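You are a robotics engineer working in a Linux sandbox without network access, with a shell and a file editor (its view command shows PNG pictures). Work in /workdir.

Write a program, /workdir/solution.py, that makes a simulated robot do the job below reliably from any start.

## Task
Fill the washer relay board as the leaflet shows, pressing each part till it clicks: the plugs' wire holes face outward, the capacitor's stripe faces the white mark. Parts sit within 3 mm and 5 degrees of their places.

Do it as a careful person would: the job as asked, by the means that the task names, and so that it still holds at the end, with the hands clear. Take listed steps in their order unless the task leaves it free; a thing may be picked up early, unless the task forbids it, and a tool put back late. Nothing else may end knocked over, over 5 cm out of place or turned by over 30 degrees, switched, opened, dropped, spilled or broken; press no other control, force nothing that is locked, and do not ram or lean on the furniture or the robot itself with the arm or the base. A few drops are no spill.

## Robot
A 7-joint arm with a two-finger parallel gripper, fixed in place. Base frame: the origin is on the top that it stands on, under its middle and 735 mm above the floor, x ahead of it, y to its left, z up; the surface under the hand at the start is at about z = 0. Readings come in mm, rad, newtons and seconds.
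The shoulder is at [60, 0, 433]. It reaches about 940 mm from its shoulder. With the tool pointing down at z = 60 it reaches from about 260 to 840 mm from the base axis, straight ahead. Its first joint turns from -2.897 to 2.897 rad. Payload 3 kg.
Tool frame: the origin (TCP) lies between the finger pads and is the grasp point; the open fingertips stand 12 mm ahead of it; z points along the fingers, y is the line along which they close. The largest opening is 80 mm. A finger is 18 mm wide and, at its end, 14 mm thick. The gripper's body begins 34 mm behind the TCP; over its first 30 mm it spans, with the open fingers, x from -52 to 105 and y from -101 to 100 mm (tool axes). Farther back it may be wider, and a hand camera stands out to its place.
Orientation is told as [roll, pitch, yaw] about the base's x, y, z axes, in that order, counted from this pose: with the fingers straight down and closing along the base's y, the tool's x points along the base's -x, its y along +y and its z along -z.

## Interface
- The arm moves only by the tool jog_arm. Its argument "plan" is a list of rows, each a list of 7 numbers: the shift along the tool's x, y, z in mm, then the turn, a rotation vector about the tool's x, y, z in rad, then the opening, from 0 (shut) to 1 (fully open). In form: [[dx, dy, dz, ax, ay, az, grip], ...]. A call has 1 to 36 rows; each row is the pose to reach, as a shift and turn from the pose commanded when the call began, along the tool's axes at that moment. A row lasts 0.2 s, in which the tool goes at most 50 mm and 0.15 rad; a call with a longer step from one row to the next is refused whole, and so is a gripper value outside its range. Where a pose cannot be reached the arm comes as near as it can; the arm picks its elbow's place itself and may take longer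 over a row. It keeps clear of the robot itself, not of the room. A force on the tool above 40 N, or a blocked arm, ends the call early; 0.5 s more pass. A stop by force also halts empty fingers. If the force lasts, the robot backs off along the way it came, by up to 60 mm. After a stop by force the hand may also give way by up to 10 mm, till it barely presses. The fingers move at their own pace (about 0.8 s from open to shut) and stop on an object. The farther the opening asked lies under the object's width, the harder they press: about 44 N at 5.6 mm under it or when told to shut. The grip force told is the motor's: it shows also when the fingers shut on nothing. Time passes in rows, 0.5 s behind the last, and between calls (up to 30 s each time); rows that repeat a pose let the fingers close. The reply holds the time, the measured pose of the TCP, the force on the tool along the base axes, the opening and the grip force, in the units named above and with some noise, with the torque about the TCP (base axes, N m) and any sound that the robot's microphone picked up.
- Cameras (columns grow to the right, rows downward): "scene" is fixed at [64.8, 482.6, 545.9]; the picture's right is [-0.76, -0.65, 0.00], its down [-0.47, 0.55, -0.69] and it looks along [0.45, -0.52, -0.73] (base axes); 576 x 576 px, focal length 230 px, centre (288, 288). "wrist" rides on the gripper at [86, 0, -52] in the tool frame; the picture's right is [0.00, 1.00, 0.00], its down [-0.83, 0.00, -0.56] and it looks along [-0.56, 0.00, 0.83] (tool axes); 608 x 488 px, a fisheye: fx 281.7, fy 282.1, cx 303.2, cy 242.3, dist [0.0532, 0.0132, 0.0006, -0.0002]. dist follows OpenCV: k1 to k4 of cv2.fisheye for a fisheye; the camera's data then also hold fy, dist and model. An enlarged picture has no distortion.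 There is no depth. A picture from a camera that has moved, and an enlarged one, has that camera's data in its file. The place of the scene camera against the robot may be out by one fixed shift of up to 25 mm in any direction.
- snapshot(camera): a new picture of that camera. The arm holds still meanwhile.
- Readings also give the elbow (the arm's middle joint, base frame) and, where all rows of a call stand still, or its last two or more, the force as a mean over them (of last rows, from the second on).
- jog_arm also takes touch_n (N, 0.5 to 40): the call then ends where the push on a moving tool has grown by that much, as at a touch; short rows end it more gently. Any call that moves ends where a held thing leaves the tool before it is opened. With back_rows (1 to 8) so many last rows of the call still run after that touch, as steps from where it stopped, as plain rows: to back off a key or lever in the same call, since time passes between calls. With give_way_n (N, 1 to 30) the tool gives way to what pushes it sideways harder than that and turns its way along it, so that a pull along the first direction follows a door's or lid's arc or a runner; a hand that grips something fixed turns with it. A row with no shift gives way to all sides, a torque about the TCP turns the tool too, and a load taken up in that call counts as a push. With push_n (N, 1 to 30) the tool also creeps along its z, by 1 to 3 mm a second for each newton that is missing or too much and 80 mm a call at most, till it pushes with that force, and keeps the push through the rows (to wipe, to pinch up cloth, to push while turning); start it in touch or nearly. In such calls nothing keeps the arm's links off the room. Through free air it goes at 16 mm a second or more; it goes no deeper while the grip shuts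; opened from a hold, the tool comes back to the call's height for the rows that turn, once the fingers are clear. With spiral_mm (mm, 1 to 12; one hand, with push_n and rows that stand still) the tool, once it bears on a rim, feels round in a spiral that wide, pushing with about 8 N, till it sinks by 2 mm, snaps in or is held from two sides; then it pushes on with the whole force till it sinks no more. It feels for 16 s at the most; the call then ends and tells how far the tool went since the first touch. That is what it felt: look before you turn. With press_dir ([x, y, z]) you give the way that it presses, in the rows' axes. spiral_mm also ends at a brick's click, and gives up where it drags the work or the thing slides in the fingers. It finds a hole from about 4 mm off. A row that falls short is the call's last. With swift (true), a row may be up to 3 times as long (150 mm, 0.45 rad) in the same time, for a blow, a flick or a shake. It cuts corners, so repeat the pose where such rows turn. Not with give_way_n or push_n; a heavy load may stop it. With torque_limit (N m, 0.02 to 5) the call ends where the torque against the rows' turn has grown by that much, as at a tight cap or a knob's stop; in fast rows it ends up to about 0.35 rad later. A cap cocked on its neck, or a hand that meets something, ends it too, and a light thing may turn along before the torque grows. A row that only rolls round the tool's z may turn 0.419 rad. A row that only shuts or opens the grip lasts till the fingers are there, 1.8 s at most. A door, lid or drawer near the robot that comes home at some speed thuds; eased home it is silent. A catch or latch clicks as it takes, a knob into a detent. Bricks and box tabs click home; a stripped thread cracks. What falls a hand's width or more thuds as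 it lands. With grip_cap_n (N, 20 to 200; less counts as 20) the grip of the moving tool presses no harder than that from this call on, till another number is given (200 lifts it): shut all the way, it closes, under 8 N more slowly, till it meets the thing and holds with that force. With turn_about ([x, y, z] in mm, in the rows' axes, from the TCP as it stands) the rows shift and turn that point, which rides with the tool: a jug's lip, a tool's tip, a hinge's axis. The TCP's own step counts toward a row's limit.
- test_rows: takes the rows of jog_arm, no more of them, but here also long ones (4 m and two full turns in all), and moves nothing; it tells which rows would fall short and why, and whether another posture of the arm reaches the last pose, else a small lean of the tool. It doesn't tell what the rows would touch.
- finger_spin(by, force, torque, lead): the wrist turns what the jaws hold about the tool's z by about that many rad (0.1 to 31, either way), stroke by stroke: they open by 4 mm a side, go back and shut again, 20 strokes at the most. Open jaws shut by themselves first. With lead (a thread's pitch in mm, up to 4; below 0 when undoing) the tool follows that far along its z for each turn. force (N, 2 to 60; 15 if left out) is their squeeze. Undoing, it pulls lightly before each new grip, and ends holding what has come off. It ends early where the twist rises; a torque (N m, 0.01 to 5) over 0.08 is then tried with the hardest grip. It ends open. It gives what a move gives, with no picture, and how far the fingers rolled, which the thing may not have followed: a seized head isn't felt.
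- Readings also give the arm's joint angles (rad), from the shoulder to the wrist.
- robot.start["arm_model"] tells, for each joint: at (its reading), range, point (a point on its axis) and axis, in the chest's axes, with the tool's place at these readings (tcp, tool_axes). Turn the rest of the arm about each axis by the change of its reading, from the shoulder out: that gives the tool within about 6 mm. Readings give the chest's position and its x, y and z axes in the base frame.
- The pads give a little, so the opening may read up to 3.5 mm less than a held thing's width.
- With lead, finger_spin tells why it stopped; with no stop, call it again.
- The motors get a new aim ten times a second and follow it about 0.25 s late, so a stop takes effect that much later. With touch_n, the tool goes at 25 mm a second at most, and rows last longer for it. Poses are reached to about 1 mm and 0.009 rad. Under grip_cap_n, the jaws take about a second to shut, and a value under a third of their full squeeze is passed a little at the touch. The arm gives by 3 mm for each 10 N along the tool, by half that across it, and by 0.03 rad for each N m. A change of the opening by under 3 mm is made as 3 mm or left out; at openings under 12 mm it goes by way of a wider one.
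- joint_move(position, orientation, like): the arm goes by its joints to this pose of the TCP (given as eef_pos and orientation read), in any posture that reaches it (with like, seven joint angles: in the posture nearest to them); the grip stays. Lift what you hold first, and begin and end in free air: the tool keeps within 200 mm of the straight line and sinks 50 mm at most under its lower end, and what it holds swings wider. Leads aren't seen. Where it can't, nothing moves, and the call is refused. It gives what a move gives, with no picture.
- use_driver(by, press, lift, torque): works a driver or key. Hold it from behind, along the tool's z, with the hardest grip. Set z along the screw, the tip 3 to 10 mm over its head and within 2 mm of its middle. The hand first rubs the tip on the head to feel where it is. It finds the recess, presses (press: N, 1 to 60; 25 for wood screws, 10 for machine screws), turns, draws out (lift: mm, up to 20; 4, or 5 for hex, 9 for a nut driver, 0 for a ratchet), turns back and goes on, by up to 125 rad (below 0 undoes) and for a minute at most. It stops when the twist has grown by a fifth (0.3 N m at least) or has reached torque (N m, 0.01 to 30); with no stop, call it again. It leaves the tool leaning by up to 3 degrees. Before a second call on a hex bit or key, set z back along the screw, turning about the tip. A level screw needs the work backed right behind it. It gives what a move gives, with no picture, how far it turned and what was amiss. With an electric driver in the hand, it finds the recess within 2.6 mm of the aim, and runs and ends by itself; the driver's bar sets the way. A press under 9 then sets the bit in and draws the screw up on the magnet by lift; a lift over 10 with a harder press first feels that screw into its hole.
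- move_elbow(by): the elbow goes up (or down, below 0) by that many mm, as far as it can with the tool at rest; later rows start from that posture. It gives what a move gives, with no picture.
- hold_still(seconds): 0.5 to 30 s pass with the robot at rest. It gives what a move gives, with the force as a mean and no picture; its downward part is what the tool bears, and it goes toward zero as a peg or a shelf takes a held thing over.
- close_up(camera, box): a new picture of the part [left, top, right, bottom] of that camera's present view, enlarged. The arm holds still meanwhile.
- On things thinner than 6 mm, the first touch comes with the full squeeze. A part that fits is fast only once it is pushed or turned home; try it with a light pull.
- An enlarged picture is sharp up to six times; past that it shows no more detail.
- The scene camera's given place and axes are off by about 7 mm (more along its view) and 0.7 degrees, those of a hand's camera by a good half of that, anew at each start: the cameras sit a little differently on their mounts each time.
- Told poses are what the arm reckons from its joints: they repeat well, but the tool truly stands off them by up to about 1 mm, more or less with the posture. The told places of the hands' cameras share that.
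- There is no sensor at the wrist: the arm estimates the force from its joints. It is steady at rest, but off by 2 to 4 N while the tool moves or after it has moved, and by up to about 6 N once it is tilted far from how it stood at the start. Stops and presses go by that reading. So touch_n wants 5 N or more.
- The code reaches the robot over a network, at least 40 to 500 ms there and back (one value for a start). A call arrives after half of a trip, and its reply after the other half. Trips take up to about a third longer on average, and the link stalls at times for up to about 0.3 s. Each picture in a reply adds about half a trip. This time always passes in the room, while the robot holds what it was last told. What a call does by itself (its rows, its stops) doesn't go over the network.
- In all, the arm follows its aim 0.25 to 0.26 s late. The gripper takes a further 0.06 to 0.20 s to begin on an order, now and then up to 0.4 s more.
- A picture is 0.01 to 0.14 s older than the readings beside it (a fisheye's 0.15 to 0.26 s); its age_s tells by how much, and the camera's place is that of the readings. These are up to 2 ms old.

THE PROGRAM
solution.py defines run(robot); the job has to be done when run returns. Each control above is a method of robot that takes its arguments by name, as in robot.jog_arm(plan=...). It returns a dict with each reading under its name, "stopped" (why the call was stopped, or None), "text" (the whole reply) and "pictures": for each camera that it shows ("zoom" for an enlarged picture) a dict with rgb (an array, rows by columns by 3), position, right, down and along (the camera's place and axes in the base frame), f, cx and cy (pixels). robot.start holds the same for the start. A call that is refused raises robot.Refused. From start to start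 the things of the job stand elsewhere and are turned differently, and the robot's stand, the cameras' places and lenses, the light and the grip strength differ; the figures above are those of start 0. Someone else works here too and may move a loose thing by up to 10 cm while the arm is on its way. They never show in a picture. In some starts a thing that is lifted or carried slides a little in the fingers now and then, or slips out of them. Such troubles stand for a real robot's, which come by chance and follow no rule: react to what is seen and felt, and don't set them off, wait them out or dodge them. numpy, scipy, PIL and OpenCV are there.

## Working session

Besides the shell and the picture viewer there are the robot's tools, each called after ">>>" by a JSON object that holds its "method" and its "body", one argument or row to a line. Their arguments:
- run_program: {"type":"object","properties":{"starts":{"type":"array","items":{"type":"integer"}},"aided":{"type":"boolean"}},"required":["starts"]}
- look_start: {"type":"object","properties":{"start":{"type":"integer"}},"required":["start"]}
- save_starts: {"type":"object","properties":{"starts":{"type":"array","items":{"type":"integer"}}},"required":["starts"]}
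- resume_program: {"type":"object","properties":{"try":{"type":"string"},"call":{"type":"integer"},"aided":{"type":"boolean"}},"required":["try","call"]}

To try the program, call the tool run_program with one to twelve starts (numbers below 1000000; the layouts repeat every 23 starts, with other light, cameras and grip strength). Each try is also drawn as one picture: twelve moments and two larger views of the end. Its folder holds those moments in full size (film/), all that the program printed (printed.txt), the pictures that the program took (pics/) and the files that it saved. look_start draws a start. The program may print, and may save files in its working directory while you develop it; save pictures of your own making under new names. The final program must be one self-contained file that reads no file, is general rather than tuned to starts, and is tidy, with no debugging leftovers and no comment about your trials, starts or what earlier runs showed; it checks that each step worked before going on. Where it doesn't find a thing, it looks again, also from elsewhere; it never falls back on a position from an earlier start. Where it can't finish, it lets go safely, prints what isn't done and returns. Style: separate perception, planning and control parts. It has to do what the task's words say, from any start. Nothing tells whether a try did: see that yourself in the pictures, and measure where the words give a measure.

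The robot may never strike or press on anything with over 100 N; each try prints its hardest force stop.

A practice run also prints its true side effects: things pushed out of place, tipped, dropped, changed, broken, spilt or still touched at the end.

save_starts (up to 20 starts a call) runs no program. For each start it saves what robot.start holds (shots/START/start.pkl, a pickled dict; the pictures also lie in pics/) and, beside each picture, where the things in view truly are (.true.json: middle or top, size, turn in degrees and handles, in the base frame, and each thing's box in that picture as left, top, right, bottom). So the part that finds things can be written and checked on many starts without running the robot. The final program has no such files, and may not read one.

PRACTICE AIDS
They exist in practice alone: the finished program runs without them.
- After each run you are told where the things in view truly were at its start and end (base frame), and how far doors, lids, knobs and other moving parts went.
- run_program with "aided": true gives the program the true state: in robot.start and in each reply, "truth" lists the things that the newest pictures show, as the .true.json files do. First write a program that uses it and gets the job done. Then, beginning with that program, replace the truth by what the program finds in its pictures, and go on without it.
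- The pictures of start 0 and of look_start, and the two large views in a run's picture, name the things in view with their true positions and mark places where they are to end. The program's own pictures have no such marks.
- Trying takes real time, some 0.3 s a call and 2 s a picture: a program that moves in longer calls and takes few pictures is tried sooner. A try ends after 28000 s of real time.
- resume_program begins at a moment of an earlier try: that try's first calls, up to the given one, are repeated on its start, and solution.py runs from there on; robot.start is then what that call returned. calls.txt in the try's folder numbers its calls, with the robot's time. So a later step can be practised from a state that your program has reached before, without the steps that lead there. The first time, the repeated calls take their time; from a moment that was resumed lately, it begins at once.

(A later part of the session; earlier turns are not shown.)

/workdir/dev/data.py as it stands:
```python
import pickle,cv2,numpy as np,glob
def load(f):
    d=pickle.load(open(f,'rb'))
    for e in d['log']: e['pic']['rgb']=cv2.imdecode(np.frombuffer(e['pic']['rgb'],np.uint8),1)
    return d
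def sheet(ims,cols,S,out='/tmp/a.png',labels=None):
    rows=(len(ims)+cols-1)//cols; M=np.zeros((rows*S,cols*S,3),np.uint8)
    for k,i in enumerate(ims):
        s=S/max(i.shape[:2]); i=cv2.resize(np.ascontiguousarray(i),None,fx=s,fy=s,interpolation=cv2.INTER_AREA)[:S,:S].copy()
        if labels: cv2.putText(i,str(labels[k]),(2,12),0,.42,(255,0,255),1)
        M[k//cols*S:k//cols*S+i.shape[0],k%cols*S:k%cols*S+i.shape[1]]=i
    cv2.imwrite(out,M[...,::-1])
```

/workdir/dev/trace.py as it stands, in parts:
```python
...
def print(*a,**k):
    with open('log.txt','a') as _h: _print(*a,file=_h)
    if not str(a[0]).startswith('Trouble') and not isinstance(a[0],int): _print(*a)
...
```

```bash
cd /workdir && cat src/v_hand.py src/w_job.py dev/trace.py dev/sum.sh build.sh
```

```text
# ======================================================================================
# Control: taking parts, setting them down and pressing them home
# ======================================================================================

TOUCH = 8.0
PRESSES = (29.0, 37.0)
LONGEST_PUSH, ARM_GIVE = 13, 2.5


class Hand:
    """Carries out moves, and checks each stage by sight, by feel or by ear."""

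    def __init__(self, arm, observer):
        self.arm, self.observer, self.scene = arm, observer, observer.scene
        self.part, self.held = None, None

    def make(self, move):
        self.take(move)
        self.travel(move.bring)
        if move.socket:
            self.fit(move)
        else:
            self.set_down(move.bring, move.held)

    def take(self, move):
        arm, part, reach = self.arm, move.part, move.take
        arm.grip(reach.opening)
        arm.follow(move.way)
        if not self.observer.confirm(part):
            raise Blocked(f"the {part.kind.name} isn't as it was")
        tool = part.place @ inverse(move.held)
        arm.line(shifted(tool, reach.back))
        if not arm.line(tool, step=5, touch_n=TOUCH + 1):
            part.doubt()
            arm.line(shifted(tool, reach.back), step=10)
            raise Blocked(f"the fingers met something on their way to the {part.kind.name}", reach.tool)
        held = squeezed(part.kind, inverse(arm.tool) @ part.place)
        arm.grip(0)
        if not self.fits_the_jaws(part.kind, held):
            part.doubt()
            arm.grip(reach.opening)
            arm.line(shifted(tool, reach.back), step=10)
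            raise Blocked(f"the fingers didn't close on the {part.kind.name} as they should", reach.tool)
        self.part, self.held = part, held
        self.scene.parts.remove(part)
        if not arm.line(shifted(tool, reach.back), step=10):
            raise Blocked(f"the {part.kind.name} didn't come up", reach.tool)

    def fits_the_jaws(self, kind, held):
        return -4.0 < self.arm.opening - width_of(kind, held) < 2.0

    def travel(self, reach):
        """Goes to the start of a reach, with the part that is held."""
        arm, load = self.arm, self.part and load_of(self.part.kind, self.held)
        order = np.argsort(reach.costs_from(arm.joints))
        ways = (self.scene.space(give=give).path(arm.joints, reach.joints[index], arm.opening, load)
                for give in (0, 35) for index in (order[0], order[len(order) // 2]))
        way = next((way for way in ways if way is not None), None)
        if way is None:
            raise Blocked("there is no clear way", reach.tool)
        arm.follow(way)

    def look_at_load(self):
        if not self.fits_the_jaws(self.part.kind, self.held):
            raise Blocked(f"the {self.part.kind.name} has slipped")
        self.held = self.observer.measure_held(self.part.kind, self.held)

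    def let_go(self, place, opening, back):
        """Opens the fingers and draws back, leaving the part at about a pose."""
        part, self.part = self.part, None
        part.place = place
        self.scene.parts.append(part)
        self.arm.relax()
        self.arm.grip(opening)
        self.arm.line(shifted(self.arm.aim, back), step=9)
        return part

    def set_down(self, reach, planned):
        """Lowers the held part till it touches the ground, leaning as it was planned to, and lets it go."""
        arm, kind = self.arm, self.part.kind
        self.look_at_load()
        ground = apply(reach.tool @ planned, part_skin(kind))[:, 2].min()
        swing = turn_vector(self.held[:3, :3] @ planned[:3, :3].T)[1]
        space = self.scene.space(give=35)
        for share in (1, 0.5, 0):
            tool = reach.tool @ pose(turn(Y * -swing * share))
            tool = shifted(tool, Z * (ground - apply(tool @ self.held, part_skin(kind))[:, 2].min()))
            if space.hand_room(tool, reach.opening) > -FINGER_MARGIN:
                break
        if not arm.line(shifted(tool, Z * 4), step=6, touch_n=TOUCH + 2):
            arm.line(reach.start, step=10)
            raise Blocked(f"the place for the {kind.name} isn't free", reach.tool)
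        arm.line(shifted(tool, Z * -2), step=1, touch_n=6)
        self.let_go(coming_to_rest(kind, tool @ self.held), reach.opening, reach.back).doubt()

    def fit(self, move):
        """Brings the held part into its socket and presses it till it clicks."""
        arm, socket, kind = self.arm, move.socket, self.part.kind
        for _ in range(3):
            self.look_at_load()
            board = self.observer.measure_socket(socket, [kind.box.grown(1).placed(arm.tool @ self.held)])
            seat = nearest_seat(board, socket, move.bring.tool @ self.held)
            tool = seat @ inverse(self.held)
            if self.scene.space(give=35).hand_room(self.scene.board @ inverse(board) @ tool, move.bring.opening) < -1.5:
                raise Blocked(f"the {kind.name} sits badly in the fingers")
            clicks = arm.clicks
            depth = self.press(tool)
            if arm.clicks > clicks or depth < 2:
                break
            arm.relax()
            arm.line(move.bring.start, step=9)
        else:
            raise Blocked(f"the {kind.name} doesn't go into {socket.name}", move.bring.tool)
        part = self.let_go(self.scene.board @ inverse(board) @ seat, move.bring.opening, move.bring.back)
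        if arm.clicks == clicks:
            self.press_on_top(part, move.bring.tool)
        if arm.clicks == clicks and not self.observer.finds_seated(part, socket):
            raise Blocked(f"the {kind.name} doesn't sit in {socket.name}")
        part.socket, part.views = socket, []

    def press(self, tool):
        """Lowers the held part towards its seat, feels for the socket if it meets the rim, and presses.

        Gives the height over the seat at which the tool ended.
        """
        arm, clicks = self.arm, self.arm.clicks

        def height():
            return arm.tool[2, 3] - tool[2, 3]

        arm.line(shifted(tool, Z * 20))
        if not arm.line(shifted(tool, Z * 8), step=4, touch_n=TOUCH + 2):
            return height()
        arm.line(shifted(tool, Z * -5), step=1, touch_n=TOUCH)
        if height() > 3 and arm.clicks == clicks:
            arm.rows([arm.aim] * 4, push_n=28, spiral_mm=4, press_dir=(-Z @ arm.aim[:3, :3]).tolist())
        for force in PRESSES:
            if arm.clicks == clicks and height() < 3:
                arm.line(shifted(arm.aim, Z * -12), step=1, touch_n=force)
        return height()

    def press_on_top(self, part, like):
        """Presses a part home with the shut fingertips."""
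        arm = self.arm
        tips = finger_points(0) @ like[:3, :3].T
        lowest = tips[tips[:, 2] < tips[:, 2].min() + 1].mean(0)
        tool = pose(like[:3, :3], part.middle + Z * part.kind.half[2] - lowest)
        arm.grip(0)
        arm.line(shifted(tool, Z * 12))
        arm.line(shifted(tool, Z * -12), step=1, touch_n=PRESSES[-1])
        arm.line(shifted(tool, Z * 25), step=9)
        arm.grip(40)

    def push(self, push):
        """Pushes the fixture along the first stretch of a stroke, and looks where it has gone."""
        arm, scene, reach, boards = self.arm, self.scene, push.reach, push.boards[:LONGEST_PUSH + 1]
        arm.grip(0)
        self.travel(reach)
        if not arm.line(reach.tool, step=5, touch_n=TOUCH + 1):
            arm.line(reach.start, step=10)
            raise Blocked("the fingers met something on their way to the plate's edge", reach.tool)
        for part in swept_parts(scene, boards, 4):
            part.doubt()
        tools = boards @ shifted(push.tool, push.stroke.inward * ARM_GIVE)
        through = arm.rows(list(tools), touch_n=PRESSES[-1])
        reached = np.argmin([gap(tool, arm.tool)[0] for tool in tools])
        scene.move_board(boards[reached])
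        back = shifted(arm.tool, scene.board[:3, :3] @ push.stroke.inward * -PUSH_GAP)
        arm.rows([between(back, shifted(back, reach.back), share) for share in np.linspace(0, 1, 5)])
        self.observer.measure_board()
        if not through:
            raise Blocked("the fixture doesn't slide", reach.tool)

    def recover(self):
        """After a mishap: gets clear, and sets down what is still held or notes where it was lost."""
        arm = self.arm
        if self.scene.space(give=35).hand_room(arm.tool, arm.opening) < 3:
            arm.relax()
            arm.rise(25, touch_n=20)
        arm.get_clear(self.scene.space())
        if self.part is None:
            return
        if arm.opening < min(self.part.kind.size) - 5:
            self.observer.last_seen.append(arm.tool[:3, 3] * (1, 1, 0))
            self.part = None
            arm.grip(FULL_OPENING / 2)
            return
        self.part.place = arm.tool @ self.held
        for reach in emergency_reaches(self.scene, self.part, self.held, arm.tool):
            try:
                self.travel(reach)
                return self.set_down(reach, self.held)
            except Blocked:
                continue
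        self.put_down_here()

    def put_down_here(self):
        """Lowers the held part straight down till it touches something, and lets it go."""
        arm, start = self.arm, self.arm.aim
        arm.line(shifted(start, -Z * start[2, 3]), step=5, touch_n=TOUCH + 2)
        self.let_go(arm.tool @ self.held, arm.opening + 12, start[:3, 3] - arm.tool[:3, 3]).doubt()

    def withdraw(self):
        """Takes the hand up and away from the board."""
        if not self.observer.go_look(self.scene.space(), self.scene.board[:3, 3], overhead_sights(380)):
            self.arm.rise(60, touch_n=20)


# ======================================================================================
# The job, step by step
# ======================================================================================

MOST_MOVES, MOST_PUSHES = 20, 14


class Fitter:
    """Fills the sockets in the leaflet's order, and leaves the bench as it was."""

    def __init__(self, arm):
        self.arm, self.observer = arm, Observer(arm)
        self.scene = self.hand = None
        self.unsettled = False

    def work(self):
        self.observer.survey()
        self.scene, self.hand = self.observer.scene, Hand(self.arm, self.observer)
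        self.observer.search()
        for socket in SOCKETS:
            if not self.fill(socket):
                break
        self.slide(out_of_place(self.scene))
        self.attempt(self.hand.withdraw)

    def attempt(self, action, *arguments):
        """Does something and gives its result, or gets clear and gives None if it goes wrong."""
        try:
            return action(*arguments)
        except Blocked as trouble:
            print(f"Trouble: {trouble}.")
            self.scene.mishaps += [] if trouble.tool is None else [trouble.tool]
            self.unsettled = True
            self.hand.recover()
            return None

    def fill(self, socket):
        for count in range(MOST_MOVES):
            if count % 7 == 6 or not can_be_filled(self.scene):
                self.slide(lack_of_room(self.scene, 1 + count / 3))
            self.attempt(self.advance, socket)
            if socket not in self.scene.empty_sockets():
                return True
        return False

    def catch_up(self):
        """Makes sure of the board's place after a mishap, and of how the parts lie."""
        if self.unsettled:
            self.observer.measure_board()
            self.unsettled = False
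        self.observer.inspect_all()

    def advance(self, socket):
        """Does the next thing that brings a socket nearer to being filled."""
        scene = self.scene
        self.catch_up()
        if socket.kind in scene.missing():
            self.observer.search()
        parts = sorted(scene.loose(socket.kind), key=lambda part: (not part.sure, not part.upright, -part.last_moved))
        if not parts:
            raise Blocked(f"no {socket.kind.name} is found")
        if not any(self.move(part, socket) for part in parts):
            self.free(parts[0])

    def move(self, part, socket=None):
        """Brings a part a move nearer to a socket, or else onto free ground. Tells whether there was a way."""
        move = plan_move(self.scene, part, socket, self.arm.joints, self.arm.opening)
        if move:
            part.last_moved = self.arm.reply["t"]
            self.hand.make(move)
        return bool(move)

    def free(self, part):
        """Makes room round a part that the hand can't get at."""
        scene = self.scene
        if part in scene.riders() and STAND_SHADOW.distance(part.middle) < 55 and self.slide(lack_of_room(scene, 1, part)):
            return
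        neighbours = [other for other in scene.loose() if other is not part and gap(other.place, part.place)[0] < 75]
        neighbours.sort(key=lambda other: gap(other.place, part.place)[0])
        if not any(self.move(other) for other in [*neighbours, part]):
            part.doubt()
            raise Blocked(f"there is no way to take the {part.kind.name}")

    def slide(self, grief):
        """Pushes the fixture as long as that lessens a grief. Tells whether anything was done."""
        steps = 0
        while steps < MOST_PUSHES and self.attempt(self.slide_further, grief) is not False:
            steps += 1
        self.scene.kept_free = []
        return steps > 0

    def slide_further(self, grief):
        """Clears the fixture's way or, once it is clear, pushes it. Tells whether either was called for."""
        self.catch_up()
        pushes = plan_slide(self.scene, grief)
        self.scene.kept_free = [board for push in pushes for board in push.boards[::2]]
        cleared = [self.move(part) for part in dict.fromkeys(part for push in pushes for part in push.in_the_way)]
        if pushes and not any(cleared):
            self.hand.push(pushes[0])
        return bool(pushes)


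def run(robot):
    fitter = Fitter(Arm(robot))
    try:
        fitter.work()
    except Blocked as trouble:
        print(f"Stopped: {trouble}.")
    empty = fitter.scene.empty_sockets() if fitter.scene else SOCKETS
    print("Not done: " + ", ".join(socket.name for socket in empty) if empty else "The board is filled.")


# ---------------------------------------------------------------- DEV TRACE
import pickle, time, io
np.set_printoptions(precision=2, suppress=True, linewidth=200)
class _D: n=0; log=[]; things=[]; t0=time.time(); arm=None; scene=None
_print=print
def print(*a,**k):
    with open('log.txt','a') as _h: _print(*a,file=_h)
    if not str(a[0]).startswith('Trouble') and not isinstance(a[0],int): _print(*a)
def _p(*a): print(_D.n,*a)
def _f(a,d=1): return '('+' '.join(f'{x:.{d}f}' for x in np.ravel(a))+')'
def _pp(T): return _f(T[:3,3])+f' tilt {np.degrees(np.arccos(np.clip(T[2,2],-1,1))):.0f} yaw {np.degrees(yaw_of(T)):.1f}'
def _dd(A,B): E=inverse(A)@B; return _f(E[:3,3])+_f(np.degrees(turn_vector(E[:3,:3])))
def _truth(p):
    if not _D.things: return ''
    t=min(_D.things,key=lambda t:np.linalg.norm(np.subtract(t['centre'],p)))
    return f" | true {t['name'][:9]} d{_f(np.subtract(p,t['centre']))} tilt {t['tilt']} yaw {t['yaw']}"
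class _Proxy:
    def __init__(s,r): s.r=r; s.start=r.start; s.Refused=r.Refused
    def __getattr__(s,n):
        def call(**k):
            try: r=getattr(s.r,n)(**k)
            except s.Refused as e: _p('    REFUSED',n,str(e)[:60],_f(_D.obs.arm.joints,2),'>',_f(k.get('like',[0]),2),_f(k.get('position',[0]),0)); raise
            _D.n+=1
            t=r.get('truth'); t=t['things'] if isinstance(t,dict) else t
            if t: _D.things=[x for x in t if 'size' in x and max(x['size'])<40]
            if n in('jog_arm','joint_move') and (r.get('stopped') or r.get('heard') or 'touch_n' in k and k['touch_n']>15):
                _p('   ',n,{a:k[a] for a in k if a in('touch_n','push_n')},r['eef_pos'],'F',r['force'],'w',r['gripper_width'],(r.get('stopped') or '').split(';')[0][-60:],r.get('heard') or '',r.get('the tool went since the first touch') or '')
            return r
        return call
_vi=View.__init__
def _vinit(s,*a): _vi(s,*a); s.n=_D.n
View.__init__=_vinit
View.__getstate__=lambda s:{k:v for k,v in vars(s).items() if k not in('rgb','layers')}
def _plain(x):
    if isinstance(x,View): return ('View',x.__getstate__()|{'lens':(x.lens.error,x.lens.balance)})
    if isinstance(x,Kind): return ('Kind',KINDS.index(x))
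    if isinstance(x,Box): return ('Box',x.frame,x.half)
    if isinstance(x,Socket): return ('Socket',SOCKETS.index(x))
    if isinstance(x,Part): return ('Part',{k:_plain(v) for k,v in vars(x).items()})
    if isinstance(x,(list,tuple)): return [_plain(y) for y in x]
    return x if isinstance(x,(np.ndarray,int,float,str,bool,np.floating,np.bool_)) else None
def _wrap(name,show,keep=True):
    f=globals()[name]
    def g(*a,**k):
        t=time.time(); pa=_plain(a) if keep else None; r=f(*a,**k); s=show(r,*a,**k)
        if keep: _D.log.append((_D.n,name,pa,_plain(r)))
        if s: _p(name,s,f'[{time.time()-t:.0f}s]'*(time.time()-t>3))
        return r
    globals()[name]=g
_wrap('fit_board',lambda r,v,g,*a,**k:f'{r[1]:.2f} {_dd(g,r[0])}')
_wrap('calibrate',lambda r,*a:f'{_f(r[0],3)} {_pp(r[1])} worst {r[2]:.2f}')
_wrap('find_leaflet',lambda r,*a:'None' if r is None else _pp(r))
_wrap('read_part',lambda r,k,vs,*a:f'{k.name} v{[v.n for v in vs]} {r[1]:.2f} {"SURE " if r[2] else ""}{_pp(r[0])}'+_truth(r[0][:3,3]) if r[1]>.4 else f'{k.name} {r[1]:.2f}')
_wrap('relocate',lambda r,k,v,T,*a:f'{k.name} {r[1]:.2f} d{_f(r[0][:3,3]-T[:3,3])} {np.degrees(gap(T,r[0])[1]):.1f}')
_wrap('locate_held',lambda r,k,v,T:f'{k.name} {r[1]:.2f} d{_f(r[0][:3,3]-T[:3,3])}{_f(np.degrees(turn_vector(r[0][:3,:3]@T[:3,:3].T)))}'+_truth(apply(v.tool,r[0][:3,3])))
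_wrap('face_stripe',lambda r,vs,T,*a:f'{r[1]:.2f} turned {np.degrees(gap(T,r[0])[1]):.0f} yaw {np.degrees(yaw_of(r[0])):.0f}')
_wrap('orient',lambda r,k,vs,*a:'' if len(vs)<2 or min(r[1:])>.3 else f'{k.name} {r[1]:.2f} {r[2]:.2f}')
_wrap('locate',lambda r,*a,**k:'')
_wrap('find_spots',lambda r,*a:'')
def _tilt(T): return f'{np.degrees(np.arcsin(T[2,0])):.0f}'
def _sm(m,scene,part,socket,q,w):
    _D.log.append((_D.n,'scene',dict(home=scene.home,board=scene.board,furniture=_plain(scene.furniture),parts=_plain(scene.parts),failed=list(scene.mishaps),kept=list(scene.kept_free),part=scene.parts.index(part),socket=_plain(socket),q=q,w=w),None))
    return f'== {socket.name if socket else "-"} {part.kind.name} '+('NONE' if not m else f'{"FIT" if m.socket else "SET"} tilt {_tilt(m.take.tool)}>{_tilt(m.bring.tool)} open {m.take.opening:.0f} to {_f(m.bring.tool[:3,3],0)}')
_wrap('plan_move',_sm,False)
def _wm(cls,name,show):
    f=getattr(cls,name)
    def g(s,*a,**k):
        r=f(s,*a,**k); t=show(r,s,*a,**k)
        if t: _p(name,t)
        return r
    setattr(cls,name,g)
_wm(Observer,'scan',lambda r,s,*a,**k:' '.join(f'{p.kind.name[:6]}:{c:.2f}{_f(p.middle[:2],0)}' for c,p in s.sightings if c>.55))
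_wm(Observer,'finds_seated',lambda r,s,p,k:f'{r}'+_truth(p.middle))
def _rel(S): E=inverse(S.home)@S.board; return f'({E[0,3]:.0f},{E[1,3]:.0f},{np.degrees(yaw_of(E)):.1f})'
_wm(Observer,'measure_board',lambda r,s:'stroke-> '+_rel(s.scene))
def _sl(r,scene,g):
    _D.log.append((_D.n,'scene',dict(home=scene.home,board=scene.board,furniture=_plain(scene.furniture),parts=_plain(scene.parts),failed=list(scene.mishaps),kept=list(scene.kept_free),part=0,socket=None,q=None,w=0),None))
    return f'{[(*x.stroke.contact[:2].astype(int).tolist(),len(x.boards)*10-10,_tilt(x.reach.tool)) for x in r]} grief {g(scene.board[None])[0]:.1f}'
_wrap('plan_slide',_sl,False)
_wm(Observer,'go_look',lambda r,s,sp,P,*a,**k:'' if r else f'NO WAY to {_f(P,0)} from {_f(s.arm.joints,3)} w {s.arm.opening} hand {sp.hand_room(s.arm.tool,s.arm.opening):.0f} arm {sp.arm_room(s.arm.joints):.0f}')
_wm(Hand,'press',lambda r,s,T:f'{r:.1f} off {_f((s.arm.tool-T)[:2,3])}')
_run=run
def run(robot):
    oi=Observer.__init__
    def ni(s,arm): oi(s,arm); _D.obs=s
    Observer.__init__=ni
    try: _run(_Proxy(robot))
    except Exception:
        print(__import__('traceback').format_exc())
    finally:
        H=_D.obs.scene and _D.obs.scene.heaps
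        pickle.dump(dict(log=_D.log,heaps=H and (H.to_map,H.heights)),open('trace.pkl','wb')); _p('real',round(time.time()-_D.t0),'cpu',round(time.process_time()),'robot',_D.obs.arm.reply['t'],'MB',__import__('resource').getrusage(0).ru_maxrss//1024)
#!/bin/bash
# compact summary of a traced run
for r in "$@"; do d=$(ls -d /workdir/runs/*$r | tail -1); echo "## $d"; grep -E "plan_move|^[A-Z]|REFUSED|real|slide|stroke" $(ls $d/log.txt $d/printed.txt 2>/dev/null | head -1) | sed -E 's/plan_move == //; s/ open [0-9]+//; s/ tilt / /' | cut -c1-${W:-130}; done
#!/bin/bash
# build.sh [dev] : concatenates src into solution.py (with dev: plus tracing)
cd /workdir; cat src/*.py > solution.py
if [ "$1" = dev ]; then cat dev/trace.py $2 >> solution.py; fi
python3 -c "import ast;ast.parse(open('solution.py').read())"; wc -l solution.py
```

```bash
cd /workdir && cat dev/lib.py; cat dev/t_plan.py dev/t_slide.py; ls runs/018_start161 | head; cat runs/018_start161/printed.txt | wc
```

```text
import sys,glob,time,pickle; sys.path.insert(0,'/workdir/dev')
from data import load,sheet
for _f in sorted(glob.glob('/workdir/src/*.py')): exec(compile(open(_f).read(),_f,'exec'))
exec(open('/workdir/dev/layouts.py').read())
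BP={v[2]:flat_pose(*v[0],v[1]*DEG) for v in LAY.values()}
np.set_printoptions(precision=3,suppress=True,linewidth=170)
def dataset(k):
    d=load(f'/workdir/data/{k}.pkl'); lens=Lens(); V={}
    for e in d['log']:
        if e['tag']=='scene0': continue
        v=View(e['pic'],lens,e['tool'],e['open']); v.P=e['P']; v.true_tool=e['tool']; V.setdefault(e['tag'],[]).append(v)
    return V,lens,d['things']
def draw(view,pts,col=(255,0,255),im=None,up=1):
    im=cv2.resize(view.rgb,None,fx=up,fy=up,interpolation=cv2.INTER_CUBIC) if im is None else im
    for p in view.pixels(pts): 
        q=np.round((p+.5)*up-.5).astype(int)
        if 0<=q[0]<im.shape[1] and 0<=q[1]<im.shape[0]: im[q[1],q[0]]=col; im[q[1],q[0]-1]=col; im[q[1]-1,q[0]]=col
    return im
def save(im,f='/tmp/a.png'): cv2.imwrite(f,np.ascontiguousarray(im[...,::-1]))
def cdataset(k):
    V,lens,th=dataset(k); lens.error,lens.balance,B=pickle.load(open('/workdir/data/cal.pkl','rb'))[k]
    return V,lens,th,B
NAMES={'small transformer':TRANSFORMER,'can capacitor':CAPACITOR,'heat sink':HEAT_SINK,'heater relay':HEATER_RELAY,'cube relay':CUBE_RELAY,'round buzzer':BUZZER,'fuse carrier':FUSE,'red terminal plug':RED_PLUG,'white terminal plug':WHITE_PLUG,'blue terminal plug':BLUE_PLUG}
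def crop(v,P,r,S=96,im=None):
    c=v.pixels(np.array(P,float)); h=r*v.scale(np.array(P,float))
    M=np.array([[2*h/S,0,c[0]-h],[0,2*h/S,c[1]-h]])
    return cv2.warpAffine(v.rgb if im is None else im,M,(S,S),flags=cv2.WARP_INVERSE_MAP|cv2.INTER_LINEAR)
def scene_of(k):
    B,L,h,parts=pickle.load(open(f'/workdir/data/scene{k}.pkl','rb'))
    H=Heaps.__new__(Heaps); vars(H).update(h); H.distances=H.distances.astype(np.float32)
    S=Scene(B,leaflet_boxes(L),H); S.parts=[Part(KINDS[i],T,True) for i,T in parts]; return S
import json,os
def rundir(r): return r if os.path.isdir(r) else sorted(glob.glob(f'/workdir/runs/*{r}'))[-1]
class Trace:
    def __init__(s,r):
        s.dir=rundir(r); d=pickle.load(open(s.dir+'/trace.pkl','rb')); s.log=d['log']; s.h=d['heaps']; s.pics=None
    def heaps(s):
        H=Heaps.__new__(Heaps); H.to_map,H.heights=s.h
        free=np.arange(0,330,MAP_STEP)>=H.heights[...,None]; free[0,0,0]=False
        H.distances=np.float32(np.where(free,ndimage.distance_transform_edt(free)-.5,.5-ndimage.distance_transform_edt(~free))*MAP_STEP); return H
    def picture(s,d):
        if s.pics is None: s.pics=[(f,json.load(open(f))) for f in sorted(glob.glob(s.dir+'/pics/*.json')) if 'true' not in f]
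        f=min(s.pics,key=lambda p:np.abs(np.subtract(p[1]['position'],d['told'][:3,3])).sum()+10*np.abs(np.subtract(p[1]['along'],d['told'][:3,2])).sum()+abs(p[1].get('f',0)-d['focal'][0]))[0]
        return cv2.imread(f[:-5]+'.png')[...,::-1].copy()
    def un(s,x):
        if isinstance(x,tuple):
            if x[0]=='View':
                v=View.__new__(View); vars(v).update(x[1]); v.lens=Lens(); v.lens.error,v.lens.balance=x[1]['lens']; v.layers={}; v.rgb=s.picture(x[1]); return v
            if x[0]=='Kind': return KINDS[x[1]]
            if x[0]=='Socket': return SOCKETS[x[1]]
            if x[0]=='Box': return Box(x[1],x[2])
            if x[0]=='Part': return Part(**{k:(s.un(v) if k!='views' else []) for k,v in x[1].items()})
        if isinstance(x,list): return [s.un(y) for y in x]
        return x
    def calls(s,name,n=None): return [(e[0],s.un(e[2]),s.un(e[3])) for e in s.log if e[1]==name and (n is None or e[0] in np.ravel(n))]
    def scene(s,n):
        d=[e[2] for e in s.log if e[1]=='scene' and e[0]<=n][-1]
        S=Scene(d['home'],[],s.heaps()); S.board=d['board']; S.furniture=s.un(d['furniture']); S.parts=s.un(d['parts']); S.mishaps=d['failed']; S.kept_free=d['kept']
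        return S,S.parts[d['part']],s.un(d['socket']),d['q'],d['w']
def show_fit(v,kind,T,S=200,r=28): return crop(v,T[:3,3],r,S,draw(v,apply(T,visible_wire(part_wire(kind))(v,T).points)))
exec(open('/workdir/dev/lib.py').read())
def desc(T): return f"{np.degrees(np.arcsin(T[2,0])):.0f}"
def dry(S,k,q=np.array([0,-.2,0,2.3,0,1.0,-.3])):
    t0=time.time(); log=[]
    for s in SOCKETS:
        row=''
        for it in range(5):
            for p in S.loose(s.kind):
                m=plan_move(S,p,s,q,80)
                if m: break
            if not m: row+='NOPLAN'+str(apply(inverse(S.home),p.middle).round()); S.parts.remove(p); break
            q=m.bring.joints[m.bring.costs_from(m.way[-1]).argmin()]
            if m.socket: p.place,p.socket=S.board@s.seat,s; row+='I'+(desc(m.bring.tool) if abs(m.bring.tool[2,0])>.01 else ''); break
            flip=abs(m.rests[2,2]-p.place[2,2])>.7 and p.lean<.09
            row+=('F' if flip else 'M')+desc(m.take.tool)+','; p.place=m.rests
        log.append(s.name+':'+row)
    print(k,round(time.time()-t0),' '.join(log),flush=True)
if __name__=='__main__' and sys.argv[0].endswith('t_plan.py'):
    for k in map(int,sys.argv[1:]): dry(scene_of(k),k)
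exec(open('/workdir/dev/m1.py').read().split("if __name__=='__main__' and len")[0])
def rel(S,B): E=inverse(S.home)@B; return f'({E[0,3]:.0f},{E[1,3]:.0f},{np.degrees(yaw_of(E)):.0f})'
def tilts(scene):
    o=[];board=scene.board
    for s in SOCKETS:
        r=next(seating_reaches(Space([PLATE.placed(board),SOCKET_BLOCK.placed(board)]+[x.kind.box.placed(board@x.seat) for x in SOCKETS[:SOCKETS.index(s)]]+scene.furniture),board,s),None)
        o.append('X' if r is None else f'{np.degrees(np.arcsin(r[1].tool[2,0])):.0f}')
    return ' '.join(o)
def bring(S,g,rho,trail,pts):

    for i in range(10):
        t=time.time(); r=plan_slide(S,g)
        if not r: print('  none',round(time.time()-t)); break
        p=r[0]; n=min(len(p.boards)-1,13)
        for x in dict.fromkeys(sum((x.in_the_way for x in r),[])): S.parts.remove(x); print('  moved',x.kind.name)
        B=p.boards[n]@flat_pose(*np.random.randn(2)*rho,np.random.randn()*rho*.003)
        pts.append(p.reach.tool[:3,3]); S.move_board(B); trail.append(B)
        print('  push',[(*x.stroke.contact[:2].astype(int).tolist(),len(x.boards)*10-10) for x in r],f'tilt {np.degrees(np.arcsin(p.reach.tool[2,0])):.0f} cost {p.reach.costs.min():.1f}',rel(S,B),f'grief {g(B[None])[0]:.1f} rooms',plate_rooms(S,B[None]).round(),round(time.time()-t),flush=True)
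rho=float(sys.argv[1])
for k in map(int,sys.argv[2:]):
    S=scene_of(k); t=time.time(); stuck=S.loose(BLUE_PLUG)[0] if k in(20,22) else None
    print(k,can_be_filled(S)); trail=[];pts=[]
    bring(S,lack_of_room(S,1,stuck),rho,trail,pts); print('  ',tilts(S))
    im=topmap(S,trail[-1:],pts=pts); cv2.putText(im,str(k),(5,20),0,.7,(0,0,0),2); save(im,f'/tmp/sl{k}.png')
    S.parts=[Part(s.kind,S.board@s.seat,True,s) for s in SOCKETS]; print('  back'); bring(S,out_of_place(S),rho,trail,pts)
calls.txt
film
film.png
log.txt
pics
printed.txt
solution.py
trace.pkl
      1      14      57
```

```bash
cd /workdir && W=110 dev/sum.sh 018_start161 | awk '{k=$0; sub(/^[0-9]+ /,"",k); sub(/\[[0-9]+s\]/,"",k); if(k!=p) print; p=k}' | head -120
```

```text
## /workdir/runs/018_start161
200 plan_slide [(335, 0, 20, '0'), (-315, -80, 100, '38')] grief 9.1 [22s]
200 - white plug NONE [11s]
200 - cube relay SET 0>0 to (318 304 15) 
Trouble: the fingers met something on their way to the cube relay.
213 measure_board stroke-> (-0,0,0.0)
226 plan_slide [(70, -80, 30, '0')] grief 9.1 [13s]
226 - buzzer SET 14>14 to (233 346 21) 
254 plan_slide [(70, -80, 30, '0')] grief 9.1 [14s]
267 measure_board stroke-> (-1,23,3.4)
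317 plan_slide [] grief 8.0 [9s]
317 C1 capacitor SET 0>0 to (382 283 14) 
Trouble: the capacitor isn't as it was.
330 measure_board stroke-> (-1,24,3.5)
339 plan_slide [] grief 10.6 [9s]
365 C1 capacitor NONE [4s]
365 - capacitor NONE 
Trouble: there is no way to take the capacitor.
371 measure_board stroke-> (-1,23,3.5)
379 plan_slide [] grief 12.8 [15s]
379 C1 capacitor NONE [3s]
379 - capacitor NONE [3s]
Trouble: there is no way to take the capacitor.
385 measure_board stroke-> (-1,23,3.5)
393 plan_slide [] grief 15.3 [12s]
393 C1 capacitor NONE [4s]
393 - capacitor NONE [6s]
Trouble: there is no way to take the capacitor.
399 measure_board stroke-> (-1,24,3.5)
407 plan_slide [] grief 17.8 [12s]
407 C1 capacitor NONE [4s]
407 - capacitor NONE 
Trouble: there is no way to take the capacitor.
413 measure_board stroke-> (-1,24,3.5)
421 plan_slide [] grief 20.3 [20s]
421 C1 capacitor NONE [12s]
421 - capacitor NONE [5s]
Trouble: there is no way to take the capacitor.
427 measure_board stroke-> (-1,24,3.5)
435 plan_slide [] grief 23.0 [11s]
435 C1 capacitor NONE [3s]
435 - capacitor NONE [3s]
Trouble: there is no way to take the capacitor.
441 measure_board stroke-> (-1,23,3.5)
449 plan_slide [] grief 25.6 [9s]
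449 C1 capacitor NONE [3s]
449 - capacitor NONE 
Trouble: there is no way to take the capacitor.
455 measure_board stroke-> (-1,23,3.5)
463 plan_slide [] grief 28.1 [7s]
463 C1 capacitor NONE [3s]
463 - capacitor NONE [3s]
Trouble: there is no way to take the capacitor.
469 measure_board stroke-> (-1,24,3.5)
477 plan_slide [] grief 30.5 [10s]
477 C1 capacitor NONE [5s]
477 - capacitor NONE [5s]
Trouble: there is no way to take the capacitor.
483 measure_board stroke-> (-1,24,3.5)
491 plan_slide [] grief 33.1 [17s]
491 C1 capacitor NONE 
491 - capacitor NONE 
Trouble: there is no way to take the capacitor.
497 measure_board stroke-> (-1,24,3.5)
505 plan_slide [] grief 35.7 [12s]
505 C1 capacitor NONE [5s]
505 - capacitor NONE [3s]
Trouble: there is no way to take the capacitor.
511 measure_board stroke-> (-1,23,3.4)
519 plan_slide [(280, 80, 70, '-14'), (70, -80, 50, '-14')] grief 38.4 [9s]
519 - cube relay NONE [5s]
531 measure_board stroke-> (-0,-11,-2.1)
553 plan_slide [(-315, -80, 20, '38'), (105, -80, 40, '0')] grief 49.1 [11s]
553 - cube relay NONE [5s]
567 measure_board stroke-> (-0,-3,-3.4)
567 plan_slide [(335, 0, 20, '0'), (-280, -80, 110, '38')] grief 43.5 [10s]
567 - red plug SET 0>0 to (362 -290 15) 
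584 - white plug NONE 
584 - cube relay SET 14>14 to (382 283 25) 
Trouble: the cube relay isn't as it was.
595 measure_board stroke-> (-0,-3,-3.4)
617 plan_slide [(335, 0, 20, '0'), (-280, -80, 110, '38')] grief 43.5 [19s]
617 - white plug NONE 
617 - cube relay SET 14>14 to (382 283 25) 
Trouble: the cube relay isn't as it was.
630 measure_board stroke-> (0,-3,-3.4)
644 plan_slide [(335, 0, 20, '0'), (-280, -80, 110, '38')] grief 43.7 [18s]
644 - white plug NONE [7s]
644 - cube relay SET 14>14 to (382 283 25) [4s]
Trouble: the cube relay isn't as it was.
653 measure_board stroke-> (-0,-3,-3.4)
667 plan_slide [(335, 0, 20, '0'), (-280, -80, 110, '38')] grief 43.6 [15s]
667 - white plug NONE [5s]
667 - cube relay SET 14>14 to (382 283 24) 
Trouble: the cube relay isn't as it was.
676 measure_board stroke-> (-0,-3,-3.4)
690 plan_slide [(335, 0, 20, '0'), (-280, -80, 110, '38')] grief 43.6 [11s]
690 - white plug NONE [5s]
690 - cube relay SET 14>14 to (382 283 25) 
Trouble: the cube relay isn't as it was.
700 measure_board stroke-> (-0,-3,-3.4)
714 plan_slide [(335, 0, 20, '0'), (-280, -80, 110, '38')] grief 43.5 [8s]
714 - white plug NONE 
714 - cube relay SET 14>14 to (382 283 24) 
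Trouble: the cube relay isn't as it was.
724 measure_board stroke-> (-0,-3,-3.4)
738 plan_slide [(335, 0, 20, '0'), (-280, -80, 110, '38')] grief 43.5 [8s]
738 - white plug NONE 
738 - cube relay SET 14>14 to (382 283 25) 
Trouble: the cube relay isn't as it was.
747 measure_board stroke-> (-0,-3,-3.4)
761 plan_slide [(335, 0, 20, '0'), (-280, -80, 110, '38')] grief 43.5 [8s]
761 - white plug NONE 
761 - cube relay SET 14>14 to (382 283 24) 
Trouble: the cube relay isn't as it was.
770 measure_board stroke-> (-0,-3,-3.4)
784 plan_slide [(335, 0, 20, '0'), (-280, -80, 110, '38')] grief 43.5 [8s]
784 - white plug NONE 
784 - cube relay SET 14>14 to (382 283 25) 
Trouble: the cube relay isn't as it was.
```

```bash
cd /workdir && cat dev/m1.py | head -40; cat dev/layouts.py | head -40; ls shots | tr '\n' ' '; ls shots/0 shots/0/pics; python3 -c "
import json;d=json.load(open('shots/0/pics/000_scene.true.json'));d=d['things'] if isinstance(d,dict) else d
for t in d: print({k:v for k,v in t.items() if k!='box'})" | cut -c1-200
```

```text
exec(open('/workdir/dev/lib.py').read())
def topmap(S,boards=(),sc=0.55,pts=()):
    W,Hh=int(1300*sc),int(760*sc); im=np.full((Hh,W,3),235,np.uint8)
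    toh=inverse(S.home)
    def px(P): 
        q=apply(toh,P); return np.round(np.stack([(q[...,0]+650)*sc,(420-q[...,1])*sc],-1)).astype(np.int32)
    ys,xs=np.mgrid[:Hh,:W]; P=apply(S.home,np.stack([xs/sc-650,420-ys/sc,0*xs],-1))
    h=S.heaps.height(P); im[h>0]=np.stack([255-h,200-h,60+0*h],-1)[h>0].clip(0,255)
    def poly(b,c,t=1): cv2.polylines(im,[cv2.convexHull(px(b.corners()))],True,c,t)
    for b in S.furniture[:2]: poly(b,(0,0,0))
    poly(STAND,(90,90,90),2); poly(PEDESTAL,(90,90,90)); poly(COLUMN,(150,150,150))
    poly(PLATE.placed(S.home),(0,0,255)); poly(FRAME.placed(S.home),(0,0,255))
    for B in boards: poly(PLATE.placed(B),(0,160,0)); poly(FRAME.placed(B),(0,160,0))
    for p in S.parts: poly(p.box,(255,0,0))
    for p in pts: cv2.circle(im,tuple(map(int,px(p))),3,(255,0,255),-1)
    return im
if __name__=='__main__' and len(sys.argv)>1 and 'm1' in sys.argv[0]:
    ims=[]
    for k in map(int,sys.argv[1:]):
        im=topmap(scene_of(k)); cv2.putText(im,str(k),(5,20),0,.7,(0,0,0),2); ims.append(im)
    save(np.vstack([np.hstack(ims[i:i+2]) for i in range(0,len(ims),2)]))
LAY={(393.0, 18.0): ([244.0, 81.0], -45.0, 0), (398.0, -52.0): ([244.0, 81.0], -45.0, 0), (313.0, 40.0): ([209, 117], -45, 1), (311.0, -55.0): ([209, 117], -45, 1), (220.0, -134.0): ([293.0, -32.0], -135.0, 2), (166.0, -145.0): ([293.0, -32.0], -135.0, 2), (381.0, 22.0): ([244.0, 81.0], -45.0, 3), (349.0, -40.0): ([244.0, 81.0], -45.0, 3), (372.0, -453.0): ([230, -115], -90, 4), (307.0, -334.0): ([230, -115], -90, 4), (249.0, -300.0): ([230, -115], -90, 5), (268.0, -243.0): ([230, -115], -90, 5), (460.0, -10.0): ([209.0, 117.0], -45.0, 6), (351.0, 65.0): ([209.0, 117.0], -45.0, 6), (278.0, -284.0): ([230.0, -115.0], -90.0, 7), (167.0, -294.0): ([230.0, -115.0], -90.0, 7), (153.0, -304.0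): ([230.0, -115.0], -90.0, 8), (159.0, -266.0): ([230.0, -115.0], -90.0, 8), (198.0, -303.0): ([230.0, -115.0], -90.0, 9), (132.0, -295.0): ([230.0, -115.0], -90.0, 9), (330.0, -565.0): ([230.0, -215.0], -90.0, 10), (170.0, -399.0): ([230.0, -215.0], -90.0, 10), (275.0, -249.0): ([230.0, -115.0], -90.0, 11), (177.0, -287.0): ([230.0, -115.0], -90.0, 11), (163.0, -172.0): ([230.0, -15.0], -90.0, 12), (308.0, -289.0): ([230.0, -15.0], -90.0, 12), (261.0, -153.0): ([230, -15], -90, 13), (261.0, -187.0): ([230, -15], -90, 13), (285.0, -244.0): ([230.0, -115.0], -90.0, 14), (151.0, -265.0): ([230.0, -115.0], -90.0, 14), (309.0, -439.0): ([230.0, -215.0], -90.0, 15), (268.0, -353.0): ([230.0, -215.0], -90.0, 15), (308.0, -543.0): ([230.0, -215.0], -90.0, 16), (324.0, -494.0): ([230.0, -215.0], -90.0, 16), (166.0, -307.0): ([230.0, -115.0], -90.0, 17), (260.0, -247.0): ([230.0, -115.0], -90.0, 17), (283.0, 242.0): ([230.0, 385.0], -90.0, 18), (158.0, 248.0): ([230.0, 385.0], -90.0, 18), (325.0, -445.0): ([230.0, -115.0], -90.0, 19), (237.0, -298.0): ([230.0, -115.0], -90.0, 19), (273.0, -81.0): ([230.0, 85.0], -90.0, 20), (167.0, -77.0): ([230.0, 85.0], -90.0, 20), (331.0, 81.0): ([173.0, 152.0], -45.0, 21), (253.0, 45.0): ([173.0, 152.0], -45.0, 21), (244.0, -3.0): ([230.0, 185.0], -90.0, 22), (168.0, 53.0): ([230.0, 185.0], -90.0, 22)}
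0 1 10 11 12 13 14 15 16 17 18 19 2 20 21 22 23 24 3 4 46 5 6 7 8 9 shots/0:
pics
start.pkl

shots/0/pics:
000_scene.json
000_scene.png
000_scene.true.json
000_wrist.json
000_wrist.png
000_wrist.true.json
{'name': 'small transformer', 'centre': [62.0, 306.0, 22.0], 'size': [32.0, 27.0, 26.0], 'yaw': -45.0, 'tilt': 0, 'foot_top_z': [9.0, 35.0]}
{'name': 'can capacitor', 'centre': [393.0, 18.0, 18.0], 'size': [18.0, 18.0, 30.0], 'yaw': 61.0, 'tilt': 90, 'foot_top_z': [9.0, 27.0]}
{'name': 'heat sink', 'centre': [98.0, 272.0, 17.0], 'size': [28.0, 16.0, 26.0], 'yaw': -152.0, 'tilt': 90, 'foot_top_z': [9.0, 25.0]}
{'name': 'heater relay', 'centre': [457.0, -131.0, 16.0], 'size': [28.0, 13.0, 22.0], 'yaw': -10.0, 'tilt': 90, 'foot_top_z': [9.0, 22.0]}
{'name': 'cube relay', 'centre': [153.0, 306.0, 8.0], 'size': [19.0, 15.0, 21.0], 'yaw': 158.0, 'tilt': 90, 'foot_top_z': [0.0, 15.0]}
{'name': 'cube relay', 'centre': [-10.0, 332.0, 11.0], 'size': [19.0, 15.0, 21.0], 'yaw': -154.0, 'tilt': 180, 'foot_top_z': [0.0, 21.0]}
{'name': 'cube relay', 'centre': [398.0, -125.0, 17.0], 'size': [19.0, 15.0, 21.0], 'yaw': 77.0, 'tilt': 90, 'foot_top_z': [9.0, 24.0]}
{'name': 'round buzzer', 'centre': [101.0, 350.0, 8.0], 'size': [16.0, 16.0, 16.0], 'yaw': -19.0, 'tilt': 0, 'foot_top_z': [0.0, 16.0]}
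{'name': 'fuse carrier', 'centre': [380.0, -100.0, 18.0], 'size': [25.0, 11.0, 18.0], 'yaw': 45.0, 'tilt': 0, 'foot_top_z': [9.0, 27.0]}
{'name': 'red terminal plug', 'centre': [451.0, -208.0, 7.0], 'size': [13.0, 13.0, 19.0], 'yaw': -64.0, 'tilt': 90, 'foot_top_z': [0.0, 13.0]}
{'name': 'white terminal plug', 'centre': [-29.0, 298.0, 7.0], 'size': [18.0, 13.0, 19.0], 'yaw': -137.0, 'tilt': 90, 'foot_top_z': [0.0, 13.0]}
{'name': 'blue terminal plug', 'centre': [398.0, -52.0, 16.0], 'size': [23.0, 13.0, 19.0], 'yaw': -136.0, 'tilt': 90, 'foot_top_z': [9.0, 22.0]}
{'name': 'relay board leaflet', 'centre': [655.0, 54.0, 133.0], 'size': [420.0, 193.0, 265.0], 'yaw': -33.0, 'tilt': 0, 'foot_top_z': [0.0, 265.0]}
{'name': 'yellow towel', 'centre': [598.0, -232.0, 24.0], 'corners': [[545.0, -123.0, 7.0], [502.0, -234.0, 14.0], [687.0, -345.0, 18.0], [727.0, -315.0, 13.0]], 'top_z': 76.0, 'own_corners': [[551.0,
{'name': 'washer relay board', 'centre': [244.0, 81.0, 22.0], 'size': [200.0, 120.0, 10.0], 'yaw': -45.0, 'tilt': 0, 'foot_top_z': [17.0, 27.0]}
{'name': 'relay fixture plate', 'centre': [244.0, 81.0, 13.0], 'size': [670.0, 160.0, 26.0], 'yaw': -45.0, 'tilt': 0, 'foot_top_z': [0.0, 26.0]}
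```

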